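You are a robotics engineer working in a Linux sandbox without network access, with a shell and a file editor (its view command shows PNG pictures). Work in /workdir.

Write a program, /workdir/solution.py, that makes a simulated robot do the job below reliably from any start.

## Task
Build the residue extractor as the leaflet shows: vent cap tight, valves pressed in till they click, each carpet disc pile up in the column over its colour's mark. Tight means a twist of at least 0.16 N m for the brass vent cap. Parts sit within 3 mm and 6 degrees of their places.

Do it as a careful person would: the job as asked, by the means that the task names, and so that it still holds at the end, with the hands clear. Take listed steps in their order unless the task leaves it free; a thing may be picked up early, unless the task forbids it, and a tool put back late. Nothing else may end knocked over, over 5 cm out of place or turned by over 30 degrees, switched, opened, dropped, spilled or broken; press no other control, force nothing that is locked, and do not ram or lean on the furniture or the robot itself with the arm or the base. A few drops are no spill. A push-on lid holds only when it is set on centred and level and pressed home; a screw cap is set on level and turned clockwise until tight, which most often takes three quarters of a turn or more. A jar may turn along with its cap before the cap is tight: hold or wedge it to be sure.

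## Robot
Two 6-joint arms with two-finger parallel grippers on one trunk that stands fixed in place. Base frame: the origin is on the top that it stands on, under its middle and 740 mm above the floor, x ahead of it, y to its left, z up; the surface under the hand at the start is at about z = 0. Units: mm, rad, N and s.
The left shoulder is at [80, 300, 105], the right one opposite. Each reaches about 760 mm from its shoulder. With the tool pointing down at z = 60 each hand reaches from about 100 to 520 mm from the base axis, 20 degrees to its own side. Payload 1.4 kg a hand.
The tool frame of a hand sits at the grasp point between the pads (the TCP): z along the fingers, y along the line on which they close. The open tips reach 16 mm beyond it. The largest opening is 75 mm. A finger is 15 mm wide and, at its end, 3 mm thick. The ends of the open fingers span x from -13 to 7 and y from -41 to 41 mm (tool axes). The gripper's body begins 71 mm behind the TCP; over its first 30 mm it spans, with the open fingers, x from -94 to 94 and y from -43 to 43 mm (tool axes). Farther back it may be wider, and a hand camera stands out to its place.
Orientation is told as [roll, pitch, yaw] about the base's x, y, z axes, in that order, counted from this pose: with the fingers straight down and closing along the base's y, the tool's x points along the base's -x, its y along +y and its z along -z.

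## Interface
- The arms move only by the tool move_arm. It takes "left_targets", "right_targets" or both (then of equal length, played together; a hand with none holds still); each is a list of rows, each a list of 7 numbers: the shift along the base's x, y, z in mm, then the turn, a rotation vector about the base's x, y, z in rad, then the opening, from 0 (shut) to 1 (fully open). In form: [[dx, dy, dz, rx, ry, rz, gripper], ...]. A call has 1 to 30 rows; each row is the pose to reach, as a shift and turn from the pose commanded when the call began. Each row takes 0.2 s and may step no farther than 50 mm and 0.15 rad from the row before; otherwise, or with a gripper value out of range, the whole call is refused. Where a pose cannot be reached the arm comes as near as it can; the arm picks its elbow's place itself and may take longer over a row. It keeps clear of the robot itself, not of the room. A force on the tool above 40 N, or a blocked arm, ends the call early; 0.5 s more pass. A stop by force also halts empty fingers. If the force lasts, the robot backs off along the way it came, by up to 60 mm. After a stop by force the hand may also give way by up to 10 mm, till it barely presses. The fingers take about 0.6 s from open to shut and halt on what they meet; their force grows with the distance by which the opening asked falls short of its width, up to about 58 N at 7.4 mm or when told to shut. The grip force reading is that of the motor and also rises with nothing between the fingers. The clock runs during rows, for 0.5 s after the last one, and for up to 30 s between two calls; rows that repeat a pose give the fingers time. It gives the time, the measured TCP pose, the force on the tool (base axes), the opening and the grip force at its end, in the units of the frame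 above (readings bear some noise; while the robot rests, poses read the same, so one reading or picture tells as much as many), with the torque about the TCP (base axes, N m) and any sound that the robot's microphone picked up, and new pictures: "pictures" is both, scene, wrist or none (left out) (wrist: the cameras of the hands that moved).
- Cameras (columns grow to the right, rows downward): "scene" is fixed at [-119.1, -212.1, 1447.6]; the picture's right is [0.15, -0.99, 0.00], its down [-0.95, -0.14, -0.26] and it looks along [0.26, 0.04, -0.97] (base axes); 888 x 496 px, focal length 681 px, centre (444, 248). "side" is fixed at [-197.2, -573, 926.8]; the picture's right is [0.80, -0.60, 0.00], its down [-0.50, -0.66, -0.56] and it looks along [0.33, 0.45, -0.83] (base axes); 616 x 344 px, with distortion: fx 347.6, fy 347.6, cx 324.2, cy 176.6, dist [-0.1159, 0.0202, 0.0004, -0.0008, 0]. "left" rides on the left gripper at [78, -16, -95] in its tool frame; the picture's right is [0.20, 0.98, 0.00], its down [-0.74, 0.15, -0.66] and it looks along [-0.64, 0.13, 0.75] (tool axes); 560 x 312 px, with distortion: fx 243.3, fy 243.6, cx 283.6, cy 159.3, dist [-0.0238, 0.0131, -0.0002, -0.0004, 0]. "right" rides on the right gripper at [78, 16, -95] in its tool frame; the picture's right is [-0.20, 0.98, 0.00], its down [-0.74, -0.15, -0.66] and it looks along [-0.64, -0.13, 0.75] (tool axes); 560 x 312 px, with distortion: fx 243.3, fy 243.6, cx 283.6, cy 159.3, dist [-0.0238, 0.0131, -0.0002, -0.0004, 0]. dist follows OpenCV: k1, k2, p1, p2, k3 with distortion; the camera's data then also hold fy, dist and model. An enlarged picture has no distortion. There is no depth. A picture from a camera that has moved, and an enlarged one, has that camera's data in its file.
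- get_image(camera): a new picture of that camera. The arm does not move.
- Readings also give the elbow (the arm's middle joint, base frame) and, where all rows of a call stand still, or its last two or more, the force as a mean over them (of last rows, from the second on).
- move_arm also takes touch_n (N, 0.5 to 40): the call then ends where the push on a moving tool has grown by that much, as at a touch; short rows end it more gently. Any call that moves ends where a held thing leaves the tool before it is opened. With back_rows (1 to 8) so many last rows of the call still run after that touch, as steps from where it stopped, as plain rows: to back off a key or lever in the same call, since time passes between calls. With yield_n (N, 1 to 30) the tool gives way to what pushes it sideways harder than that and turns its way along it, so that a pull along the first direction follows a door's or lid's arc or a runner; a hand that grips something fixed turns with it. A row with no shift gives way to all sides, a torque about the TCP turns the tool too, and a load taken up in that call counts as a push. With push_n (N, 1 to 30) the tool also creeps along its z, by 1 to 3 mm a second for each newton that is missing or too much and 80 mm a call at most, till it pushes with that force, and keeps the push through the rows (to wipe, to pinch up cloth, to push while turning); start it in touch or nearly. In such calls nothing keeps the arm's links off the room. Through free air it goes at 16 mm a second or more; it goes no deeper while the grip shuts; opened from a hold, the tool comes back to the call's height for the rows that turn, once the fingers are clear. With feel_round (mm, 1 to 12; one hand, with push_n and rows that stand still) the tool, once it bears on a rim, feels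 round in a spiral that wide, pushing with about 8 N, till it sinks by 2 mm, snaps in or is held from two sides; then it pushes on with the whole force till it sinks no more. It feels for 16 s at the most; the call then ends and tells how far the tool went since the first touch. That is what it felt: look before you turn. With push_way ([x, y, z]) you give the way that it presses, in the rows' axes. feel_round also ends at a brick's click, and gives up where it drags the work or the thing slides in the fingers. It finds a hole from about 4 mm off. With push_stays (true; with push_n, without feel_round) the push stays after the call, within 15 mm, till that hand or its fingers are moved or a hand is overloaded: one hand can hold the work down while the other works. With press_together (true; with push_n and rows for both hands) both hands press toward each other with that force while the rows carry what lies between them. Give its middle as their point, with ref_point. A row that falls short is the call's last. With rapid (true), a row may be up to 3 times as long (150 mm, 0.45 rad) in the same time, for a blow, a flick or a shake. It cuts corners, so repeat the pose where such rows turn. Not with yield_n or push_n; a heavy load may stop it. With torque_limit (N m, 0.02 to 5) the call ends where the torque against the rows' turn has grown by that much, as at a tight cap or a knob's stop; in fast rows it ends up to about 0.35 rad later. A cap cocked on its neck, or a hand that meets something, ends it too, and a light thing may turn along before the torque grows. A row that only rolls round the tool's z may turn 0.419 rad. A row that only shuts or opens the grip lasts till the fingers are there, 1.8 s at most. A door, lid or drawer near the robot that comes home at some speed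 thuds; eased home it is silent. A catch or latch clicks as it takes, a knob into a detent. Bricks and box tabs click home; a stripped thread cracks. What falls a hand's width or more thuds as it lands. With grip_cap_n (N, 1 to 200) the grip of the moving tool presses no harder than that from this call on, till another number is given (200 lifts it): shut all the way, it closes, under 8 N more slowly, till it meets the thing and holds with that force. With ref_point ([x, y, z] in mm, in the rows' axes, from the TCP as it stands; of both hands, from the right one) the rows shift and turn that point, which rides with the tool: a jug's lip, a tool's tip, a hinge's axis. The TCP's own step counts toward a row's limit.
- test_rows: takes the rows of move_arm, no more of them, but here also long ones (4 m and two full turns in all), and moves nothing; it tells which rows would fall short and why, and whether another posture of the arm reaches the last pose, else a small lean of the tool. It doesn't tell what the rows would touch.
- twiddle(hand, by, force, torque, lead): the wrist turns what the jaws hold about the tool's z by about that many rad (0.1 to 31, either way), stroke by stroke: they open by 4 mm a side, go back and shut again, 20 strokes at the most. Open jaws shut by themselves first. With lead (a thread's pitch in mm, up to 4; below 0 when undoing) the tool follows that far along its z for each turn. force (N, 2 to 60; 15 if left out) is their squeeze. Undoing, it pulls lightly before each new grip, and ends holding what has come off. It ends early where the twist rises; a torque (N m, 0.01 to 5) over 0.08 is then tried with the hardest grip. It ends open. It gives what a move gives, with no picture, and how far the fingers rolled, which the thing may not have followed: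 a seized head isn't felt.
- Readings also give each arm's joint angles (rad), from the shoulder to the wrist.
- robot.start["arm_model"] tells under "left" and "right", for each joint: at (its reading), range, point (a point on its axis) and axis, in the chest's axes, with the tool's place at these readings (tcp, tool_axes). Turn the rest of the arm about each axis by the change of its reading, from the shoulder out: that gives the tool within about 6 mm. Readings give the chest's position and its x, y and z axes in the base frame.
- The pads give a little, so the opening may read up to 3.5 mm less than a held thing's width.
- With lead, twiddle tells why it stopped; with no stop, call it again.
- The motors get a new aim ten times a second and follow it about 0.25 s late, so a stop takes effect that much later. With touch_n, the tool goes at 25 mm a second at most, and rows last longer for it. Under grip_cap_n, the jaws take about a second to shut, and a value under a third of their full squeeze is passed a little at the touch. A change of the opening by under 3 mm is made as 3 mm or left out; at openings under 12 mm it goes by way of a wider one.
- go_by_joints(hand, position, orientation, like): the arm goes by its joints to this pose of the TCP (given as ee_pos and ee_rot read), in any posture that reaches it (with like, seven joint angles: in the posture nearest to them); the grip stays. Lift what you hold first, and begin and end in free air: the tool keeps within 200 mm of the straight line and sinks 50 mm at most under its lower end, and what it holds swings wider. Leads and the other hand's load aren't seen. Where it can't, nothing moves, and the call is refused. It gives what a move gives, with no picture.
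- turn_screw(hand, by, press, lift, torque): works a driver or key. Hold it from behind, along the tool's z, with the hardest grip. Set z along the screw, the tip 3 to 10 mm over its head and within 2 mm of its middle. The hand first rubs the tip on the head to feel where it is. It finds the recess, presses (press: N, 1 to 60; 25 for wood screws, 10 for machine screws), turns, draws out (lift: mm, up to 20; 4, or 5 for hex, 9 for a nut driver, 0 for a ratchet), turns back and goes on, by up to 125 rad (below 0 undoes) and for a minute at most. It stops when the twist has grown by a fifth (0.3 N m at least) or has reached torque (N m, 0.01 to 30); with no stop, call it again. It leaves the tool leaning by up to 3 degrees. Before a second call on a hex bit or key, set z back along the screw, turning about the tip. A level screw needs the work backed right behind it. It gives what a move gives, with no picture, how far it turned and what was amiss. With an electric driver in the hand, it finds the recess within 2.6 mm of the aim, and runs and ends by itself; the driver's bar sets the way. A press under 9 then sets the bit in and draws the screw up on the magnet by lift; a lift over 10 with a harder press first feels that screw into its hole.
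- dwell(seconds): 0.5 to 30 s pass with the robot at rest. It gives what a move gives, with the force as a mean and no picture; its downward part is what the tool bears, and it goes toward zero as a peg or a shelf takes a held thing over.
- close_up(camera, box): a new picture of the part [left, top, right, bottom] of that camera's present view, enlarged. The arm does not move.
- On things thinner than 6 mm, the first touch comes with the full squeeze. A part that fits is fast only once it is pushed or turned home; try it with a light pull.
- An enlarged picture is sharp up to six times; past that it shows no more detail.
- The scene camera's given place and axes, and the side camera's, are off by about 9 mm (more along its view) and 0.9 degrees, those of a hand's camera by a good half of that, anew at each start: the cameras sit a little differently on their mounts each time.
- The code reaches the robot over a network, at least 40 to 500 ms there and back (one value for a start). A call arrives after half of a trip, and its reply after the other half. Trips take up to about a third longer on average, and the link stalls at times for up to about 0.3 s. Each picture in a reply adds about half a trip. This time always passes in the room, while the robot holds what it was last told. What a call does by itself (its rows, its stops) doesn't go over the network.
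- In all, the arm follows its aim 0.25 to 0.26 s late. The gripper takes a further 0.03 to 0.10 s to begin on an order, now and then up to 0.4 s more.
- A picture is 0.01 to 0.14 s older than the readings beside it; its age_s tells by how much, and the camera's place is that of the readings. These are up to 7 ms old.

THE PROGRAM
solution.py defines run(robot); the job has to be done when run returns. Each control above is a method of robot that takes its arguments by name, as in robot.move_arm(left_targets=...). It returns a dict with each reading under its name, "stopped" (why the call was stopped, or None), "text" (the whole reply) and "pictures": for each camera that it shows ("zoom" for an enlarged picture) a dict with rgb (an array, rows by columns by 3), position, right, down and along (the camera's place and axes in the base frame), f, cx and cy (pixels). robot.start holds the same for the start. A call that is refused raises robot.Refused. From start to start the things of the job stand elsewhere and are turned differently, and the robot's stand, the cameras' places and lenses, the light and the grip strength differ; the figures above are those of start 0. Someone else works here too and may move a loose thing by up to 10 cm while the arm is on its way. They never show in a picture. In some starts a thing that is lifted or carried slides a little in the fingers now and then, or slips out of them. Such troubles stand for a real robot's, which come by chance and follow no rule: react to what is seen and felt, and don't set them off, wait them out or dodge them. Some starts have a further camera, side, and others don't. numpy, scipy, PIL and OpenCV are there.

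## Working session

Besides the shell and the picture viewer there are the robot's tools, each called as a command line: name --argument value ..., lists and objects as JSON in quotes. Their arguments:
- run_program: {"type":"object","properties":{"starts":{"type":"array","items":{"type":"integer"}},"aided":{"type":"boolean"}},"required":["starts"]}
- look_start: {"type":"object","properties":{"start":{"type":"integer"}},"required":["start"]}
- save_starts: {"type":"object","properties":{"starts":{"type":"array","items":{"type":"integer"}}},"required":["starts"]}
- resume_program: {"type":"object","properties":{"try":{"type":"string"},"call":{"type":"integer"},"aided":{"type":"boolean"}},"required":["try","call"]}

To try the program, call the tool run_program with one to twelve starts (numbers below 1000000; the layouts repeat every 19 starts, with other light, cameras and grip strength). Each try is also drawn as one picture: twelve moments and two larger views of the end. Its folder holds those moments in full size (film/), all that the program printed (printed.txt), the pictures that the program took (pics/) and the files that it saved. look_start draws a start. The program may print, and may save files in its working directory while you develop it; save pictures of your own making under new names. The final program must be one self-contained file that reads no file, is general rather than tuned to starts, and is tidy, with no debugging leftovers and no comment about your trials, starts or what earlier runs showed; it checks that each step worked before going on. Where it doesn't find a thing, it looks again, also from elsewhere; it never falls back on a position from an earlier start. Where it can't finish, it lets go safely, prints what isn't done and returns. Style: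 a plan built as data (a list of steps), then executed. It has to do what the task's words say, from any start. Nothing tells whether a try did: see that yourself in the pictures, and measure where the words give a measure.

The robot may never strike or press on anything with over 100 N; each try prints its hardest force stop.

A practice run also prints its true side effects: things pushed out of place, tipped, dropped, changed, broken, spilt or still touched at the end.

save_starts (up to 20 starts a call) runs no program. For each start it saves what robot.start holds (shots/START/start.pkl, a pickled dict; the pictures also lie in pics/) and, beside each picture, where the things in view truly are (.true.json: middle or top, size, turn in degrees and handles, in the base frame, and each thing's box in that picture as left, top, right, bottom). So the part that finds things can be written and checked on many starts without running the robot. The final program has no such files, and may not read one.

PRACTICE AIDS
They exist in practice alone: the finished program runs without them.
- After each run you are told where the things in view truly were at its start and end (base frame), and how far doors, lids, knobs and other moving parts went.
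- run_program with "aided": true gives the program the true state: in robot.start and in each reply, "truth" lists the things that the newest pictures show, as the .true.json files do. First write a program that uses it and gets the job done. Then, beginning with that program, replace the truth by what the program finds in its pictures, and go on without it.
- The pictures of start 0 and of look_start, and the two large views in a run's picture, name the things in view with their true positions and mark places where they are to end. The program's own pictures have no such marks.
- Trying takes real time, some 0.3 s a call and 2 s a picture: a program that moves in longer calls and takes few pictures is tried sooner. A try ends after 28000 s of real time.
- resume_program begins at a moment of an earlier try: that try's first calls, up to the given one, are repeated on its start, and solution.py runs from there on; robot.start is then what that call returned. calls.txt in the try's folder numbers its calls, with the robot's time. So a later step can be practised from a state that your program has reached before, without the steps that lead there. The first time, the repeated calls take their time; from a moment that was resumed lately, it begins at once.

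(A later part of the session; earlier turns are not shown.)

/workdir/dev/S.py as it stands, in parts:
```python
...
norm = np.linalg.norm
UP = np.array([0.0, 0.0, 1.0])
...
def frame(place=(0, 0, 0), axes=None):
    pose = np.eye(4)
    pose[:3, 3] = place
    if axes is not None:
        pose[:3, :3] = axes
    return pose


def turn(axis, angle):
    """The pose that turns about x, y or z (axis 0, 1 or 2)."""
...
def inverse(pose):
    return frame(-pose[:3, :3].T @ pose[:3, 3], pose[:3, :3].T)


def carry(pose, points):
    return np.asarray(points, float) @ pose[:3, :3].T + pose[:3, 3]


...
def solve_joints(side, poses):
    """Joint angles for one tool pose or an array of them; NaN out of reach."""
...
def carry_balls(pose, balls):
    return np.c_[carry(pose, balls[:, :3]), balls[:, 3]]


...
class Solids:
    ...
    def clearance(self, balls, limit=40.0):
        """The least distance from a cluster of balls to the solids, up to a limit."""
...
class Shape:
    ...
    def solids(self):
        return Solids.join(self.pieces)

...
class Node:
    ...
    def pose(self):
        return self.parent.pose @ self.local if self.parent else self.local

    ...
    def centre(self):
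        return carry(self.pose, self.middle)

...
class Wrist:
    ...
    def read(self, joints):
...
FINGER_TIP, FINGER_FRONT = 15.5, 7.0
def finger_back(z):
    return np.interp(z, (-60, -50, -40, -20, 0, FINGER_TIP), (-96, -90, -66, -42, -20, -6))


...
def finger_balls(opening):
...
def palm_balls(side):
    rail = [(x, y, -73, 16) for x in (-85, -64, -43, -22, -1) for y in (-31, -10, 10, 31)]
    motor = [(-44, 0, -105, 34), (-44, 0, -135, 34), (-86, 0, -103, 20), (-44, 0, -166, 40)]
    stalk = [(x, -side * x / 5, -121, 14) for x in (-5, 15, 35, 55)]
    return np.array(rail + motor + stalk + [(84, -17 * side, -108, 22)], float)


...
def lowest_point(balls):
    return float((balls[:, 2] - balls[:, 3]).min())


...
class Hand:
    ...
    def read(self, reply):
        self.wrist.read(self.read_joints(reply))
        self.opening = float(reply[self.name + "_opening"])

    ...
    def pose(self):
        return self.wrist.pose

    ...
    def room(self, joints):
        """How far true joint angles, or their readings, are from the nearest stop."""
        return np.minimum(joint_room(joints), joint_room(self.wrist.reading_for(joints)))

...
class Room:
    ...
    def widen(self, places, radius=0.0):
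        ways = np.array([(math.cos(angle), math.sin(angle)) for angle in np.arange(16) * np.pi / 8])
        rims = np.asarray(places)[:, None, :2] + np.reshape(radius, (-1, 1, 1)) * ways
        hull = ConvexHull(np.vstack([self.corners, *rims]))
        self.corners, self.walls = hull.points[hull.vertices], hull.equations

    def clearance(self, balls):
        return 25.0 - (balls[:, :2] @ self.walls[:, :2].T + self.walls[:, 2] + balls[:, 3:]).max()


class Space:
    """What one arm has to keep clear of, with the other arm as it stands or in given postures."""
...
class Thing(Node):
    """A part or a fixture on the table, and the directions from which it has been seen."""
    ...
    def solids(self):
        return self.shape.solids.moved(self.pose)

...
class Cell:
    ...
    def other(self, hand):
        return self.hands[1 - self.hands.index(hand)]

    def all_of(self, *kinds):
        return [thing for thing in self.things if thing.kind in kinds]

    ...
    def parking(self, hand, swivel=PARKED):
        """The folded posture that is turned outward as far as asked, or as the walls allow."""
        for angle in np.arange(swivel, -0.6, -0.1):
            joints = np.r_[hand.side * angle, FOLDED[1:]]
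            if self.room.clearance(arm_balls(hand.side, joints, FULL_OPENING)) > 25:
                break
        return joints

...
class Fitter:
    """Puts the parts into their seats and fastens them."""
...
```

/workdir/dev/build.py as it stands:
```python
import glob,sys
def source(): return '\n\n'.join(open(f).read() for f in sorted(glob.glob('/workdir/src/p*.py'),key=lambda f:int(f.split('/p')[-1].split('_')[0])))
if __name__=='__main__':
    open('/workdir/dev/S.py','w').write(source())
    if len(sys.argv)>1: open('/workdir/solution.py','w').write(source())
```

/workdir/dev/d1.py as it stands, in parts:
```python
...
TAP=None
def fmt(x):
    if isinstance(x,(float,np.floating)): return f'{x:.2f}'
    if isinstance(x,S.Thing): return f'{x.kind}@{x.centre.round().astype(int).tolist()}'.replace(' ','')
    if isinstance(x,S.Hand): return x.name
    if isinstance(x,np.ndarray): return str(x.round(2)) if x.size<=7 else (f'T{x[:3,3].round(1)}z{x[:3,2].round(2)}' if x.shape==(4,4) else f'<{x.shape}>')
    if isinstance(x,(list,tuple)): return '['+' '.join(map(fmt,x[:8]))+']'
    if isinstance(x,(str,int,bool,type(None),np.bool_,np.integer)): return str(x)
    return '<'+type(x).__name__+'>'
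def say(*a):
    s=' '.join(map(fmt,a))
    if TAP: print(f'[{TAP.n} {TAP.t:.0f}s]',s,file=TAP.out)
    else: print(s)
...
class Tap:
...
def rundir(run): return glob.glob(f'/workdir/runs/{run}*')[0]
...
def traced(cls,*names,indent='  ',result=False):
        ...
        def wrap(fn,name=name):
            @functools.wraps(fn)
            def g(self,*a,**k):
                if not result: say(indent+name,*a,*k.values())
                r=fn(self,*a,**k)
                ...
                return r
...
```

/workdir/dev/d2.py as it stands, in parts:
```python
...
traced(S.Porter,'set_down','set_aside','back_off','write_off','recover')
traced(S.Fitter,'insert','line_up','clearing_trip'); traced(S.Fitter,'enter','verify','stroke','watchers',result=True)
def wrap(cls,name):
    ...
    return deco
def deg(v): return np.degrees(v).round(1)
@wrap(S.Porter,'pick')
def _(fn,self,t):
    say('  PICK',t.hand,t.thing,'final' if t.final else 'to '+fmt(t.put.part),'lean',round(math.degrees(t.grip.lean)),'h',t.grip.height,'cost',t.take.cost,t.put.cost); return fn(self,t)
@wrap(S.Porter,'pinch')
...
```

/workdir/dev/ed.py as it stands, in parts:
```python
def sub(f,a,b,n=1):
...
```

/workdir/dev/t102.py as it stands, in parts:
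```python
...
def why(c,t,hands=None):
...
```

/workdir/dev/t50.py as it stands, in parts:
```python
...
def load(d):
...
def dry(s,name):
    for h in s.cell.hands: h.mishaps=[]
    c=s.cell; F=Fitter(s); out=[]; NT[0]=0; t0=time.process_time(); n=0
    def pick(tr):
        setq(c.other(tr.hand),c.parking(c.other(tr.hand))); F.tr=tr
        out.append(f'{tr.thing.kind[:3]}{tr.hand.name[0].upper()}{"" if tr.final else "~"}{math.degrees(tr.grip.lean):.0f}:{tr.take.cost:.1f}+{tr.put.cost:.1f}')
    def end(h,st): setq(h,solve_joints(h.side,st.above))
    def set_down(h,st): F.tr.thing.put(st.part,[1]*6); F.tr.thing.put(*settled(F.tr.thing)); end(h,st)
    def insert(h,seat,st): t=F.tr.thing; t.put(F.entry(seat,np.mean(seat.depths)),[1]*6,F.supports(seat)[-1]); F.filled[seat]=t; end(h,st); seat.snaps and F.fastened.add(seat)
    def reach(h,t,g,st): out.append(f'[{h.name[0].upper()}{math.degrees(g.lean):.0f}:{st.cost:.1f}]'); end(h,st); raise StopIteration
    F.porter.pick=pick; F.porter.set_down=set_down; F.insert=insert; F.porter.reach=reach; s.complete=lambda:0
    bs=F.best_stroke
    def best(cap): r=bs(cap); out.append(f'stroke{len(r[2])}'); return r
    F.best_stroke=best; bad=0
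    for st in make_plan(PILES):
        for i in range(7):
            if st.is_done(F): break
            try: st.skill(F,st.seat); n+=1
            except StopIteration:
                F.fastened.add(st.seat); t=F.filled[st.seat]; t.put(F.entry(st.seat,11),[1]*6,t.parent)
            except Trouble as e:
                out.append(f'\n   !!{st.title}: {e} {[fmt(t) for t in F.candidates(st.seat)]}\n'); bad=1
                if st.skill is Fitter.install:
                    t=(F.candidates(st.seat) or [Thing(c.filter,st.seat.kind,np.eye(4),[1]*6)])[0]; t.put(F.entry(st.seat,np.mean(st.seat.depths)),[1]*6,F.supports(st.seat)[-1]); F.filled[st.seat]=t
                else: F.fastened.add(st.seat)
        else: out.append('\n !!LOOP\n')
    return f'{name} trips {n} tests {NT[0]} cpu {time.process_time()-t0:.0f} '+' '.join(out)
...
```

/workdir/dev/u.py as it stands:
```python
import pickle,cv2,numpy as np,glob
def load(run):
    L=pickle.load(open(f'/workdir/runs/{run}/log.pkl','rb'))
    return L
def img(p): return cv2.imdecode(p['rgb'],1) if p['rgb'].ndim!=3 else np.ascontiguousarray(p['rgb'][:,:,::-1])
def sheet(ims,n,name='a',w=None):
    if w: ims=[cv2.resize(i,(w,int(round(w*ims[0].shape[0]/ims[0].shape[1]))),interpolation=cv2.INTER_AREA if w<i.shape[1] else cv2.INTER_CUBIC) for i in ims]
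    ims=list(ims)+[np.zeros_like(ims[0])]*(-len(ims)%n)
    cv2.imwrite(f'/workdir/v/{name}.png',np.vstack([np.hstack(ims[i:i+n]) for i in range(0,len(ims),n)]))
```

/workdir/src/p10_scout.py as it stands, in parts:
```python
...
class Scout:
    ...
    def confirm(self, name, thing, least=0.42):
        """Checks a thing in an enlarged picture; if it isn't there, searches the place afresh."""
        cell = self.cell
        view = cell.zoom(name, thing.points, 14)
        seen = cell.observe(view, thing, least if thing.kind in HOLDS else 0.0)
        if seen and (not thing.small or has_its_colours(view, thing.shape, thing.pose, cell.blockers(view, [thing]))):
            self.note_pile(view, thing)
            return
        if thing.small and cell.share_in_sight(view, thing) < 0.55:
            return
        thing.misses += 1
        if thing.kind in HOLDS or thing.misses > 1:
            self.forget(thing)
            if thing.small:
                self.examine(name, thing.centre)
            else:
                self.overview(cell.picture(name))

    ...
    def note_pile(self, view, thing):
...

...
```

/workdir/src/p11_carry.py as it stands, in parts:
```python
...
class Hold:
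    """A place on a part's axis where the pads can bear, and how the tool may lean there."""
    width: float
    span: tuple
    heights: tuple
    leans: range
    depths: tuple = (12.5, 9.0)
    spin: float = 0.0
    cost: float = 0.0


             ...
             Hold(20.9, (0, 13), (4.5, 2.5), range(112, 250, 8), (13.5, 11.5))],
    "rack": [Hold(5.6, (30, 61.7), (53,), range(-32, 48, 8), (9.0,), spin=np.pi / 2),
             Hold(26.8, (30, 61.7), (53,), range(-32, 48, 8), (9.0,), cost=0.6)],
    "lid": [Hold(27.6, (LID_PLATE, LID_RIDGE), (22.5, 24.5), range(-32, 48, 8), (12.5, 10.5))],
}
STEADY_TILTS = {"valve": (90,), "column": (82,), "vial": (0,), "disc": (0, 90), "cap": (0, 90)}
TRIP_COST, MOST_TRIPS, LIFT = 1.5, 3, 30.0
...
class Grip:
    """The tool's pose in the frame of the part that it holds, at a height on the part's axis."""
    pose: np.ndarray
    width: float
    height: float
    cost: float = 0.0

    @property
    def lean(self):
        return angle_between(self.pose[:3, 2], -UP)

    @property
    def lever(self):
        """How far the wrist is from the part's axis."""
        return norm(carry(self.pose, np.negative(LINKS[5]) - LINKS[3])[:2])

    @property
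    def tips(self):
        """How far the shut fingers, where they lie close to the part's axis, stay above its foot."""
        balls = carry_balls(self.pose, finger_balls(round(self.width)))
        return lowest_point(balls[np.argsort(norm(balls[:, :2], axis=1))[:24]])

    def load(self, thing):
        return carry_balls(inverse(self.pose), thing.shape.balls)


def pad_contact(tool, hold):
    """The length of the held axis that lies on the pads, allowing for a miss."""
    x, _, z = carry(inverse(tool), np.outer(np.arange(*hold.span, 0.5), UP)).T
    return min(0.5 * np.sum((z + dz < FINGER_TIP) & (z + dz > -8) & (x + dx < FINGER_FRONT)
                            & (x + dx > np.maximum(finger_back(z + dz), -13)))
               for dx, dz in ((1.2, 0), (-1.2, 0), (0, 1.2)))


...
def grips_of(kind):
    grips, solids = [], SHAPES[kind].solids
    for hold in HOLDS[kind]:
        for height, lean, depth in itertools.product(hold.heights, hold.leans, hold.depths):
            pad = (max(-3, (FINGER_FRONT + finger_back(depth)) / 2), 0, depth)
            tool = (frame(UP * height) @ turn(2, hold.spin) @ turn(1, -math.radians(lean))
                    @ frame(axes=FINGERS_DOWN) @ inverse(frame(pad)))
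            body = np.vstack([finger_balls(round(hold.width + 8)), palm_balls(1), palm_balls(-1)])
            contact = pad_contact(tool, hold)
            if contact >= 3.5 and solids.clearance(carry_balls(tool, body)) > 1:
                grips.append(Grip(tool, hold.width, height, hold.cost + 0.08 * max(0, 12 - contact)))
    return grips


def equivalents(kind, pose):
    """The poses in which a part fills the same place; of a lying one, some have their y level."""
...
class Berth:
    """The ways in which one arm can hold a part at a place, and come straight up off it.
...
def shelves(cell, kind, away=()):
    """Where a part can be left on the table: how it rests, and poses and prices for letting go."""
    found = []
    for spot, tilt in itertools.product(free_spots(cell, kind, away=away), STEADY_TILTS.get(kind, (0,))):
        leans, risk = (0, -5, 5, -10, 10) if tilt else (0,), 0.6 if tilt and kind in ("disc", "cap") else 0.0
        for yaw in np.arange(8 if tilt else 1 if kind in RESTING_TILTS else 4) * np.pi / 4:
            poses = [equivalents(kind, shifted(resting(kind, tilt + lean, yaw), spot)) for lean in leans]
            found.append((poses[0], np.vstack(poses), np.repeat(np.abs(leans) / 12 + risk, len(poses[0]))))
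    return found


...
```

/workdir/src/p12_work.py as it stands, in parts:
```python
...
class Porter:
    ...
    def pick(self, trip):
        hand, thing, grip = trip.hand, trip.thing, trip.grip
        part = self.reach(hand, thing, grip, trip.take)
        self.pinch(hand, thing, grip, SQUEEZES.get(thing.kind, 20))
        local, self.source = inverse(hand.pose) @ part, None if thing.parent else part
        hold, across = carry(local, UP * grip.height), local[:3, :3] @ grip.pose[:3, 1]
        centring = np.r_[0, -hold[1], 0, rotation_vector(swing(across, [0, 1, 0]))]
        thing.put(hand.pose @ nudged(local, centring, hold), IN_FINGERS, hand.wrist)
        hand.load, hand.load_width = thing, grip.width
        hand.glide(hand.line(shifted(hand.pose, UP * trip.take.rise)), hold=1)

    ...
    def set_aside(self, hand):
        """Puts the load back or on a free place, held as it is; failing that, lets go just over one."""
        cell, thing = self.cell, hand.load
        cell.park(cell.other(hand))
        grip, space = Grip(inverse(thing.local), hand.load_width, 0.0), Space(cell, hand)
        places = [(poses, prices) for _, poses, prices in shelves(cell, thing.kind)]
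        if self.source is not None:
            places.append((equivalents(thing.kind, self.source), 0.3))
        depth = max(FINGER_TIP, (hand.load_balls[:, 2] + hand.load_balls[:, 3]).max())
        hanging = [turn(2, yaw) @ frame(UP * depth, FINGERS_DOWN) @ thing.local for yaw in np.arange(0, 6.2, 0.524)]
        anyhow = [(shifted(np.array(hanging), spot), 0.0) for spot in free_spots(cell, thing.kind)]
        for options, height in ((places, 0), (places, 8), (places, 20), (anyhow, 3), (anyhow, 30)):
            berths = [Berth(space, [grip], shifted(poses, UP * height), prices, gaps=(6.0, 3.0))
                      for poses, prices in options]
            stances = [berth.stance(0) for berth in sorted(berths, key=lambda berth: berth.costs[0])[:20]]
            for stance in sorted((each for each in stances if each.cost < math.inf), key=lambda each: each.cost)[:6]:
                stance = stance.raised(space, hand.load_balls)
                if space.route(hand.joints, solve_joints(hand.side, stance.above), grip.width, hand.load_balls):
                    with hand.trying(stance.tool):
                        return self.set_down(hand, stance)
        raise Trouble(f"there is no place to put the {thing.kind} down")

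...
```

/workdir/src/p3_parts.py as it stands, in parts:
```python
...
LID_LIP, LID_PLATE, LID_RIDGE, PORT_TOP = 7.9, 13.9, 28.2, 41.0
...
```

```bash
cd /workdir/dev; cat >> d1.py <<'E'
S.Thing.visits=0
E
python - <<'E'
s=open('d2.py').read()
s=s.replace("'enter','verify','stroke','watchers',result=True)","'enter','verify',result=True)")
s=s.replace("def deg(v)","""_st=S.Fitter.stroke
def stroke(h,p): r=_st(h,p); say('  stroke',len(p),r); return r
S.Fitter.stroke=staticmethod(stroke)
@wrap(S.Fitter,'watchers')
def _(fn,self,h,seat,st,sights): r=fn(self,h,seat,st,sights); say('  watchers',r,sights[-1]); return r
@wrap(S.Hand,'dip')
def _(fn,self,a): q=self.joints; n=d1.TAP.n; fn(self,a); say('    dip',a*1000,'got',(self.joints-q)[1]*1000,'in',d1.TAP.n-n)
@wrap(S.Cell,'miscounted')
def _(fn,self,v,t,m): r=fn(self,v,t,m); r and say('  MISCOUNTED',t); return r
def deg(v)""")
s=s.replace("traced(S.Fitter,'insert','line_up','clearing_trip')","traced(S.Fitter,'insert','clearing_trip')")
open('d2.py','w').write(s)
E
timeout 570 python t50.py 017_ 016_ > /tmp/dry1.txt 2>&1; grep -v "^0\|^ [a-z\[]" /tmp/dry1.txt | sort | uniq | head -0; grep -o "^0[0-9]*_start[0-9]* L[0-9]* trips [0-9]* tests [0-9]* cpu [0-9]*\|!!.*" /tmp/dry1.txt | uniq | cut -c1-170
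```

```text
017_start190 L0 trips 19 tests 23 cpu 12
!!set valve 4 into its port: no valve was found []
017_start191 L1 trips 20 tests 193 cpu 18
017_start192 L2 trips 21 tests 164 cpu 22
017_start193 L3 trips 21 tests 140 cpu 24
017_start194 L4 trips 20 tests 271 cpu 25
017_start197 L7 trips 21 tests 66 cpu 17
017_start199 L9 trips 19 tests 61 cpu 11
017_start200 L10 trips 23 tests 162 cpu 42
!!put vial 4 into the rack: no way was found to bring a vial to its place ['vial@[124,-131,11]']
!!set valve 4 into its port: no valve was found []
017_start201 L11 trips 24 tests 432 cpu 47
017_start204 L14 trips 23 tests 352 cpu 34
017_start207 L17 trips 18 tests 14 cpu 23
!!put vial 4 into the rack: no way was found to bring a vial to its place ['vial@[759,-435,28]']
!!put the lid on: no way was found to bring a lid to its place ['lid@[637,-201,21]']
!!put the green disc into its column: no way was found to bring a disc to its place ['disc@[731,-336,14]']
017_start208 L18 trips 22 tests 193 cpu 37
```

```bash
cd /workdir/dev; grep -A6 "^/workdir\|^016" /tmp/dry1.txt | head -20 | cut -c1-200; cat > t104.py <<'E'
from t50 import *
from t102 import why
s=load(rundir(sys.argv[1])); c=s.cell
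print([fmt(t) for t in c.things])
for k,x,y in eval(sys.argv[2]):
    t=min(c.all_of(k),key=lambda t:norm(t.centre[:2]-[x,y])); print(t.pose[:3,2].round(2)); why(c,t)
E
python t104.py 017_start200 "[('vial',124,-131)]"; python t104.py 017_start207 "[('vial',759,-435),('lid',637,-201),('disc',731,-336)]"
```

```text
/workdir/runs/016_start114self.berth_at, seat))
  File "/workdir/dev/S.py", line 2361, in __init__
    self.spaces = [self.space(hand, things if len(things) == 1 else ()) for hand in cell.hands]
                   ~~~~~~~~~~^^^^^^^^^^^^^^^^^^^^^^^^^^^^^^^^^^^^^^^^^^
  File "/workdir/dev/S.py", line 2367, in space
    return Space(self.cell, hand, without, postures=[self.cell.parking(self.cell.other(hand))])
                                                     ~~~~~~~~~~~~~~~~~^^^^^^^^^^^^^^^^^^^^^^^
--
/workdir/runs/016_start116self.berth_at, seat))
  File "/workdir/dev/S.py", line 2361, in __init__
    self.spaces = [self.space(hand, things if len(things) == 1 else ()) for hand in cell.hands]
                   ~~~~~~~~~~^^^^^^^^^^^^^^^^^^^^^^^^^^^^^^^^^^^^^^^^^^
  File "/workdir/dev/S.py", line 2367, in space
    return Space(self.cell, hand, without, postures=[self.cell.parking(self.cell.other(hand))])
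                                                     ~~~~~~~~~~~~~~~~~^^^^^^^^^^^^^^^^^^^^^^^
--
/workdir/runs/016_start118self.berth_at, seat))
  File "/workdir/dev/S.py", line 2361, in __init__
    self.spaces = [self.space(hand, things if len(things) == 1 else ()) for hand in cell.hands]
                   ~~~~~~~~~~^^^^^^^^^^^^^^^^^^^^^^^^^^^^^^^^^^^^^^^^^^
['foot@[64,300,2]', 'foot@[61,-299,2]', 'leaflet@[583,-194,130]', 'plate@[323,51,10]', 'strip@[222,-467,7]', 'base@[276,-238,43]', 'cap@[485,86,8]', 'valve@[382,70,18]', 'valve@[463,35,10]', 'valve@[250,183,10]', 'rack@[442,-125,32]', 'lid@[399,-394,21]', 'vial@[137,-106,28]', 'column@[367,-47,34]', 'disc@[256,-437,7]', 'vial@[84,-559,28]', 'column@[344,196,34]', 'disc@[207,-599,6]', 'vial@[311,-598,28]', 'column@[64,-79,34]', 'disc@[146,-364,6]', 'vial@[124,-131,11]', 'column@[181,-52,34]', 'disc@[453,-556,6]']
[-0.03 -1.    0.  ]
['foot@[64,300,2]', 'foot@[63,-300,2]', 'leaflet@[659,-29,130]', 'plate@[223,-19,10]', 'strip@[666,-411,7]', 'base@[433,-255,43]', 'cap@[266,-257,8]', 'valve@[37,-127,10]', 'valve@[263,-99,10]', 'valve@[134,55,10]', 'valve@[395,74,9]', 'rack@[456,-63,32]', 'lid@[637,-201,21]', 'vial@[602,-263,28]', 'column@[282,99,34]', 'disc@[641,-540,6]', 'vial@[759,-435,28]', 'column@[375,147,34]', 'disc@[493,-473,6]', 'vial@[344,-377,28]', 'column@[284,199,34]', 'disc@[465,-396,6]', 'vial@[496,-559,28]', 'column@[190,42,11]', 'disc@[731,-336,14]']
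[0. 0. 1.]Traceback (most recent call last):
  File "/workdir/dev/t104.py", line 6, in <module>
    t=min(c.all_of(k),key=lambda t:norm(t.centre[:2]-[x,y])); print(t.pose[:3,2].round(2)); why(c,t)
                                                                                            ~~~^^^^^
  File "/workdir/dev/t102.py", line 6, in why
    sp=Space(c,h,[t],postures=[c.parking(c.other(h))]); b=Berth(sp,grips,equivalents(t.kind,t.pose))
                                                          ~~~~~^^^^^^^^^^^^^^^^^^^^^^^^^^^^^^^^^^^^^
  File "/workdir/dev/S.py", line 2258, in __init__
    self.rough += prices + space.hand.wariness(self.tools)
                           ~~~~~~~~~~~~~~~~~~~^^^^^^^^^^^^
  File "/workdir/dev/S.py", line 1422, in wariness
    for mishap in self.mishaps:
                  ^^^^^^^^^^^^
AttributeError: 'Hand' object has no attribute 'mishaps'
Traceback (most recent call last):
  File "/workdir/dev/t104.py", line 6, in <module>
    t=min(c.all_of(k),key=lambda t:norm(t.centre[:2]-[x,y])); print(t.pose[:3,2].round(2)); why(c,t)
                                                                                            ~~~^^^^^
  File "/workdir/dev/t102.py", line 6, in why
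    sp=Space(c,h,[t],postures=[c.parking(c.other(h))]); b=Berth(sp,grips,equivalents(t.kind,t.pose))
                                                          ~~~~~^^^^^^^^^^^^^^^^^^^^^^^^^^^^^^^^^^^^^
  File "/workdir/dev/S.py", line 2258, in __init__
    self.rough += prices + space.hand.wariness(self.tools)
                           ~~~~~~~~~~~~~~~~~~~^^^^^^^^^^^^
  File "/workdir/dev/S.py", line 1422, in wariness
    for mishap in self.mishaps:
                  ^^^^^^^^^^^^
AttributeError: 'Hand' object has no attribute 'mishaps'
```

View /workdir/shots/17/pics/000_scene.png

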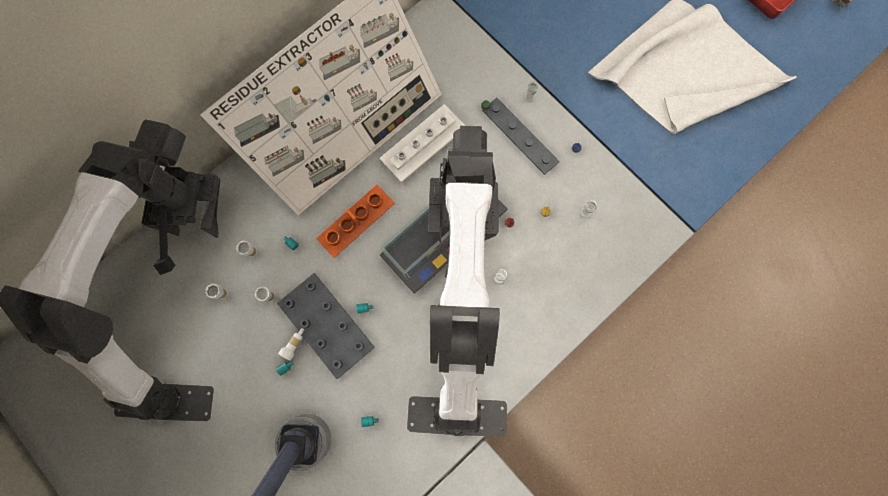

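```bash
cd /workdir/dev; sed -i 's/^s=load(rundir(sys.argv\[1\])); c=s.cell/s=load(rundir(sys.argv[1])); c=s.cell\nfor h in c.hands: h.mishaps=[]/; /^print(\[fmt/d' t104.py; python t104.py 017_start200 "[('vial',124,-131)]"; python t104.py 017_start207 "[('vial',759,-435),('lid',637,-201),('disc',731,-336)]"; python -c "
import json
print([(t['name'],t['centre'],t['yaw']) for t in json.load(open('/workdir/shots/17/pics/000_scene.true.json'))['things'] if 'lid' in t['name']])"; sed -n 24,52p ../src/p3_parts.py
```

```text
[-0.03 -1.    0.  ]
left vial@[124,-131,11] in range 100 best room 1.14 rough ok 41 {'ok': 25, 'things': 12, 'other': 4}
     [18. 25. 21. 25. 25.] 96 [-1.34  0.93  0.89  1.29  0.28  0.24]
     [18. 25. 19. 25. 25.] 96 [-1.35  0.96  0.83  1.31  0.28  0.24]
right vial@[124,-131,11] in range 280 best room 0.68 rough ok 94 {'body': 38, 'things': 54, 'ok': 2}
     [ 4. 25.  4. 25. 25.] 80 [ 0.97 -0.21  2.43  0.91 -0.31 -0.54]
     [ 6. 25.  2. 25. 25.] 80 [ 0.95 -0.23  2.45  0.92 -0.31 -0.56]
[0. 0. 1.]
left vial@[759,-435,28] in range 0 best room -1.0 rough ok 0 {}
right vial@[759,-435,28] in range 204 best room 1.04 rough ok 3 {'things': 1, 'walls': 2}
     [ 6.  5. 25. 25. -1.] 64 [-0.2   1.08  0.84  0.1  -0.06 -0.03]
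     [-3.  5. 25. 25. -1.] 64 [-0.27  1.15  0.7   0.2  -0.35 -0.18]
[0. 0. 1.]
left lid@[637,-201,21] in range 0 best room -1.0 rough ok 0 {}
right lid@[637,-201,21] in range 0 best room 0.04 rough ok 0 {}
[0. 0. 1.]
left disc@[731,-336,14] in range 0 best room -1.0 rough ok 0 {}
right disc@[731,-336,14] in range 220 best room 1.14 rough ok 4 {'things': 4}
     [-4. 15. 25. 25. 15.] 48 [-0.05  1.15  0.64  0.52  0.03  0.03]
     [-5. 13. 25. 25. 14.] 48 [-0.05  1.15  0.63  0.52  0.03  0.03]
[('white extractor lid', [637.0, -201.0, 21.0], -46.0)]
    for sign in (-1, 1):
        shape.box((-96, 96), (31 * sign, 37 * sign), (DECK, TANK_RIM), opaque=False)
        shape.box((90 * sign, 96 * sign), (-37, 37), (DECK, TANK_RIM), opaque=False)
    for x in STATIONS:
        shape.rectangle((x - 13.1, x + 13.1), (-62.1, -43.9), DECK)
        shape.flat_patch(tuple(TINTS) + NEUTRAL, (x - 9, x + 9), (-59, -48), DECK)
    shape.flat_patch(("dark", "grey"), (85, 160), (-64, -46), DECK)
    return shape.turned((6.6, 50.5), (6.6, 81.3), (3.8, 81.3), (3.8, STUB[2]), at=STUB[:2])


def rack_shape():
    shape = Shape().block((-88.9, 88.9), (-29.8, 29.8), (0, RACK_FLOOR))
    shape.block((-2.8, 2.8), (-13.4, 13.4), (RACK_FLOOR, 62))
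    for x in STATIONS:
        shape.turned((14.7, RACK_FLOOR), (14.7, RACK_RIM), at=(x, 0))
        shape.rings((14.7, RACK_FLOOR), (14.3, RACK_RIM), (11.4, RACK_RIM), at=(x, 0))
    return shape.flat_patch(("orange", "red"), (-82, 82), (-24, 24), RACK_FLOOR)


def lid_shape():
    shape = Shape().block((-95.9, 95.9), (-36.9, 36.9), (LID_LIP, LID_PLATE))
    shape.block((-83.4, 83.4), (-13.8, 13.8), (LID_PLATE, LID_RIDGE))
    shape.box((-89, 89), (-30, 30), (0, LID_LIP)).rectangle((-89, 89), (-30, 30), 0)
    for x in STATIONS:
        shape.turned((7.8, LID_RIDGE), (7.8, PORT_TOP), at=(x, 0))
        shape.rings((7.8, LID_RIDGE), (7.7, PORT_TOP - 0.3), (5.3, PORT_TOP), at=(x, 0))
    return shape.flat_patch(("white",), (-90, 90), (-31, 31), LID_PLATE)
```

```bash
cd /workdir/dev; python - <<'E'
from ed import sub, cut
f='p11_carry.py'
sub(f,'''    """A place on a part's axis where the pads can bear, and how the tool may lean there."""''','''    """A place on an upright axis of a part where the pads can bear, and how the tool may lean there."""''')
sub(f,'''    spin: float = 0.0
    cost: float = 0.0
''','''    spins: tuple = (0,)
    aside: float = 0.0
    cost: float = 0.0
''')
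sub(f,'(9.0,), spin=np.pi / 2),','(9.0,), spins=(90,)),')
sub(f,'''range(-32, 48, 8), (12.5, 10.5))],''','''range(-32, 48, 8), (12.5, 10.5)),
            Hold(15.6, (LID_RIDGE, PORT_TOP), (36.5,), range(-56, 60, 8), (12.5,), (45, 90, 135, 225, 270, 315), 20, 2.0)],''')
sub(f,'"vial": (0,), "disc"','"vial": (0, 90), "disc"')
sub(f,'0.6 if tilt and kind in ("disc", "cap") else 0.0','0.6 if tilt and kind in ("disc", "cap", "vial") else 0.0')
sub(f,'''    """The tool's pose in the frame of the part that it holds, at a height on the part's axis."""
    pose: np.ndarray
    width: float
    height: float
''','''    """The tool's pose in the frame of the part that it holds, and the point between the pads."""
    pose: np.ndarray
    width: float
    point: tuple = (0, 0, 0)
''')
sub(f,'''np.outer(np.arange(*hold.span, 0.5), UP)).T''','''np.outer(np.arange(*hold.span, 0.5), UP) + [hold.aside, 0, 0]).T''')
sub(f,'''        for height, lean, depth in itertools.product(hold.heights, hold.leans, hold.depths):
            pad = (max(-3, (FINGER_FRONT + finger_back(depth)) / 2), 0, depth)
            tool = (frame(UP * height) @ turn(2, hold.spin) @ turn(1, -math.radians(lean))''','''        for height, spin, lean, depth in itertools.product(hold.heights, hold.spins, hold.leans, hold.depths):
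            point, pad = (hold.aside, 0, height), (max(-3, (FINGER_FRONT + finger_back(depth)) / 2), 0, depth)
            tool = (frame(point) @ turn(2, math.radians(spin)) @ turn(1, -math.radians(lean))''')
sub(f,'Grip(tool, hold.width, height, hold.cost','Grip(tool, hold.width, point, hold.cost')
sub('p12_work.py','carry(local, UP * grip.height)','carry(local, grip.point)')
sub('p12_work.py','Grip(inverse(thing.local), hand.load_width, 0.0)','Grip(inverse(thing.local), hand.load_width)')
sub('p13_fit.py','Grip(inverse(thing.local), hand.load_width, 0.0)','Grip(inverse(thing.local), hand.load_width)')
sub('p10_scout.py','''            self.note_pile(view, thing)
            return
        if thing.small and cell''','''            self.note_pile(view, thing)
            cell.room.widen([thing.centre], 35 if thing.small else 0)
            return
        if thing.small and cell''')
s=open('d2.py').read().replace("'h',t.grip.height","'h',t.grip.point[2]"); open('d2.py','w').write(s)
s=open('t50.py').read().replace("    for h in s.cell.hands: h.mishaps=[]\n","    for h in s.cell.hands: h.mishaps=[]\n    s.cell.room.widen([t.centre for t in s.cell.things if t.small],35)\n"); open('t50.py','w').write(s)
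E
python build.py; python t50.py 017_start200 017_start207 | cut -c1-420; cat > t105.py <<'E'
from t50 import *
s=load(rundir(sys.argv[1])); c=s.cell
for h in c.hands: h.mishaps=[]
k,x,y=eval(sys.argv[2]); t=min(c.all_of(k),key=lambda t:norm(t.centre[:2]-[x,y])); grips=grips_of(t.kind); print(t.pose.round(1))
for h in c.hands[1:]:
    sp=Space(c,h,[t],postures=[c.parking(c.other(h))]); b=Berth(sp,grips,equivalents(t.kind,t.pose))
    J=solve_joints(h.side,b.tools); R=h.room(J)
    for g,p in np.argwhere(R>0.02):
        T=b.tools[g,p]; out=[]
        if not 0.6<grips[g].lean<0.99 or grips[g].point[2]<8: continue
        for nm,balls in (('fing',finger_balls(round(grips[g].width+8))),('palm',palm_balls(h.side))):
            o=min((o for o in c.things if o is not t),key=lambda o:o.solids.clearance(carry_balls(T,balls),60))
            out+=[nm,o.kind,round(o.solids.clearance(carry_balls(T,balls),60)),'low',round(lowest_point(carry_balls(T,balls)))]
        print(round(math.degrees(grips[g].lean)),grips[g].point[2],T[:3,2].round(1),J[g,p].round(2),b.rough[g,p].round(1),*out)
print(c.all_of('strip')[0].pose.round(2), carry(inverse(c.all_of('strip')[0].pose),t.centre))
E
python t105.py 017_start207 "('disc',731,-336)"; grep -n "def strip_shape" -A8 ../src/p3_parts.py
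```

```text
017_start200 L10 trips 24 tests 204 cpu 57 capL~136:0.0+1.4 capR40:0.1+0.6 stroke26 [R0:0.0] racR16:0.0+0.0 viaR16:0.0+0.1 viaL40:0.0+0.2 viaR16:0.0+0.4 viaL~104:0.0+0.6 viaL~56:0.1+0.0 viaR16:0.0+0.1 lidR8:0.1+0.1 valL72:0.1+1.8 valL56:0.1+2.4 valL~88:1.9+0.1 valL56:0.1+1.5 
   !!set valve 4 into its port: no valve was found []
 [R24:0.1] colL40:0.0+0.0 colL48:0.0+0.1 colR40:0.0+0.3 colR40:0.0+0.7 disR~136:1.7+1.8 disR56:0.2+3.1 disR24:0.0+1.9 disR~16:0.0+0.0 disR24:0.0+1.9 disR24:0.0+1.9
017_start207 L17 trips 21 tests 20 cpu 28 capL~136:0.0+1.4 capR40:0.1+0.7 stroke18 [R24:0.0] racR24:0.0+0.0 viaR16:0.0+0.1 viaR24:0.0+0.2 viaR32:0.1+0.6 viaR~64:0.8+0.8 viaR24:0.0+0.3 lidR40:0.0+0.0 valL72:0.1+1.8 valR72:0.1+1.7 valR80:0.4+2.1 valR~96:0.7+0.1 valR56:0.1+1.0 colR32:0.0+0.0 colR32:0.0+0.3 colR48:0.0+0.3 colR64:0.0+2.6 disR40:0.1+2.3 disR24:0.0+1.9 disR24:0.1+2.0 
   !!put the green disc into its column: no way was found to bring a disc to its place ['disc@[731,-336,14]']

[[  -1.    -0.1    0.   731. ]
 [   0.1   -1.     0.  -336. ]
 [   0.     0.     1.     8.5]
 [   0.     0.     0.     1. ]]
48 10 [ 0.7 -0.3 -0.7] [-0.    1.23  0.46  0.64  0.26  0.24] inf fing strip -4 low 12 palm vial -23 low 15
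48 10 [ 0.7 -0.1 -0.7] [-0.05  1.15  0.64  0.52  0.03  0.03] 0.4 fing strip -4 low 12 palm base 4 low 15
48 10 [ 0.7  0.1 -0.7] [-0.1   1.19  0.55  0.58 -0.2  -0.18] inf fing strip -2 low 12 palm base 17 low 15
48 10 [ 0.7 -0.3 -0.7] [-0.    1.24  0.45  0.64  0.26  0.24] inf fing strip -5 low 10 palm vial -23 low 13
48 10 [ 0.7 -0.1 -0.7] [-0.05  1.15  0.63  0.52  0.03  0.03] 0.4 fing strip -5 low 10 palm base 3 low 13
48 10 [ 0.7  0.1 -0.7] [-0.09  1.2   0.54  0.59 -0.2  -0.18] inf fing strip -4 low 10 palm base 16 low 13
56 10 [ 0.7 -0.5 -0.6] [0.06 1.16 0.68 0.44 0.54 0.42] inf fing strip -1 low 12 palm lid -20 low -6
56 10 [ 0.8 -0.3 -0.6] [0.01 1.02 0.96 0.21 0.3  0.21] inf fing strip -5 low 12 palm vial -25 low -6
56 10 [ 0.8 -0.1 -0.6] [-0.05  0.98  1.05  0.14  0.03  0.02] inf fing strip -5 low 12 palm base -5 low -6
56 10 [ 0.8  0.1 -0.6] [-0.1   1.01  1.    0.18 -0.23 -0.16] inf fing strip -3 low 12 palm base 12 low -6
56 10 [ 0.8  0.4 -0.6] [-0.16  1.11  0.79  0.36 -0.48 -0.36] inf fing strip -1 low 12 palm strip 28 low -6
56 10 [ 0.7 -0.5 -0.6] [0.06 1.17 0.67 0.44 0.54 0.42] inf fing strip -3 low 10 palm lid -21 low -7
56 10 [ 0.8 -0.3 -0.6] [0.01 1.03 0.95 0.21 0.3  0.21] inf fing strip -5 low 10 palm vial -25 low -7
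56 10 [ 0.8 -0.1 -0.6] [-0.05  0.99  1.04  0.13  0.03  0.02] inf fing strip -5 low 10 palm base -4 low -7
56 10 [ 0.8  0.1 -0.6] [-0.1   1.01  0.99  0.18 -0.23 -0.16] inf fing strip -3 low 10 palm base 13 low -7
56 10 [ 0.8  0.4 -0.6] [-0.16  1.12  0.78  0.36 -0.48 -0.36] inf fing strip -2 low 10 palm strip 28 low -7
[[   0.72   -0.7     0.    665.54]
 [   0.7     0.72   -0.   -410.73]
 [  -0.      0.      1.     -0.08]
 [   0.      0.      0.      1.  ]] [99.02  8.03 14.59]
97:def strip_shape():
98-    shape = Shape().block((-102.6, 102.6), (-22.4, 22.4), (0, SLAB))
99-    for x in (-81, -27, 27, 81):
100-        shape.turned((7.9, SLAB), (7.9, 16.5), at=(x, 0)).rings((7.9, 16.5), at=(x, 0))
101-    return shape.flat_patch(("dark", "grey"), (-96, 96), (-17, 17), SLAB)
102-
103-
104-def leaflet_shape():
105-    """A board that leans back from its lower edge, with all that may be behind it."""
```

```bash
cd /workdir; cat solution.py; ls; wc -l src/*.py; cd dev; python build.py; cat d2.py
```

```text
import sys; sys.path.insert(0,'/workdir/dev')
import d2
d2.S.MOST_TROUBLES=14; d2.trimmed((),3200,5)
def run(robot): d2.go(robot)
dev
pics
runs
shots
solution.py
src
src_bak1
src_bak2
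src_bak3
src_bak4
start0
v
   318 src/p10_scout.py
   305 src/p11_carry.py
   167 src/p12_work.py
   369 src/p13_fit.py
    91 src/p14_plan.py
   184 src/p1_geometry.py
   219 src/p2_shapes.py
   127 src/p3_parts.py
   390 src/p4_vision.py
    97 src/p5_body.py
   142 src/p6_search.py
   258 src/p7_hand.py
   128 src/p8_planner.py
   247 src/p9_cell.py
  3042 total
from d1 import *
import d1
traced(S.Scout,'recheck','complete','doubt'); traced(S.Scout,'read_marks',result=True)
traced(S.Porter,'set_down','set_aside','back_off','write_off','recover')
traced(S.Fitter,'insert','clearing_trip'); traced(S.Fitter,'enter','verify',result=True)
def wrap(cls,name):
    def deco(g):
        fn=getattr(cls,name); setattr(cls,name,functools.wraps(fn)(lambda *a,**k:g(fn,*a,**k)))
    return deco
_st=S.Fitter.stroke
def stroke(h,p): r=_st(h,p); say('  stroke',len(p),r); return r
S.Fitter.stroke=staticmethod(stroke)
@wrap(S.Fitter,'watchers')
def _(fn,self,h,seat,st,sights): r=fn(self,h,seat,st,sights); say('  watchers',r,sights[-1]); return r
@wrap(S.Hand,'dip')
def _(fn,self,a): q=self.joints; n=d1.TAP.n; fn(self,a); say('    dip',a*1000,'got',(self.joints-q)[1]*1000,'in',d1.TAP.n-n)
@wrap(S.Cell,'miscounted')
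def _(fn,self,v,t,m): r=fn(self,v,t,m); r and say('  MISCOUNTED',t); return r
def deg(v): return np.degrees(v).round(1)
@wrap(S.Porter,'pick')
def _(fn,self,t):
    say('  PICK',t.hand,t.thing,'final' if t.final else 'to '+fmt(t.put.part),'lean',round(math.degrees(t.grip.lean)),'h',t.grip.point[2],'cost',t.take.cost,t.put.cost); return fn(self,t)
@wrap(S.Porter,'pinch')
def _(fn,self,h,t,g,sq):
    try: return fn(self,h,t,g,sq)
    finally: say('    pinch',h.opening,'of',g.width,'F',d1.TAP.last.get(h.name+'_finger_force'))
@wrap(S.Hand,'steer')
def _(fn,self,miss,scales,*a):
    e=miss()[1]; n=d1.TAP.n; r=fn(self,miss,scales,*a); f=miss()[1]; say('    steer',e[:3].round(1),deg(e[3:]),'->',f[:3].round(1),'in',d1.TAP.n-n); return r
@wrap(S.Fitter,'look_at')
def _(fn,self,names,seat,t,*a):
    r=fn(self,names,seat,t,*a); a_,l,d=self.placing(seat,t); say('    placing',t.kind,'aside',a_,'lean',math.degrees(l),'depth',d,'seen',[x.kind for x in r]); return r
@wrap(S.Fitter,'bear_down')
def _(fn,self,h,t):
    p=h.pose; r=fn(self,h,t); say('    pushed',(h.pose-p)[:3,3],self.cell.sounds); return r
@wrap(S.Job,'advance')
def _(fn,self):
    T=d1.TAP; os.makedirs('cp',exist_ok=True)
    if self.plan:
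        pickle.dump(self,open(f'cp/{T.n:04d}.pkl','wb'))
        if 'cmp' not in T.__dict__: T.cmp=1; say('missing',self.scout.missing()); compare(self.cell,start_number())
        say('=====',next((s.title for s in self.open_steps()),'END'),'cpu',time.process_time())
        if STOP(self): return False
    try:
        if not self.plan:
            if self.untidy: self.fitter.porter.recover(self.untidy-1); self.untidy=0
            self.scout.survey(); self.plan=make_plan(self.scout.read_marks()); return True
        return fn(self)
    except Trouble as e: say('  TROUBLE',str(e)); raise
STOP=lambda job:False
def go(robot,resume=None,finish=True):
    tap=Tap(robot)
    try:
        if resume: job=pickle.load(open(resume,'rb')); job.cell.robot=tap; tap.cmp=1
        else: job=Job(tap)
        try: job.work()
        finally:
            if finish: job.finish()
    except Exception: say(traceback.format_exc()); print(traceback.format_exc()[-300:])
    finally: tap.dump()
def trimmed(skip=(),tmax=1e9,tries=5):
    global STOP
    def stop(job):
        job.plan=[s for s in job.plan if s.seat.kind not in skip]
        for s in job.open_steps()[:1]:
            if job.tries.get(s,0)>=tries:
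                say('  SKIPPING',s.title); print('SKIP',s.title); job.plan=[p for p in job.plan if not p.seat.rests_on(s.seat)]
        return d1.TAP.t>tmax
    STOP=stop
```

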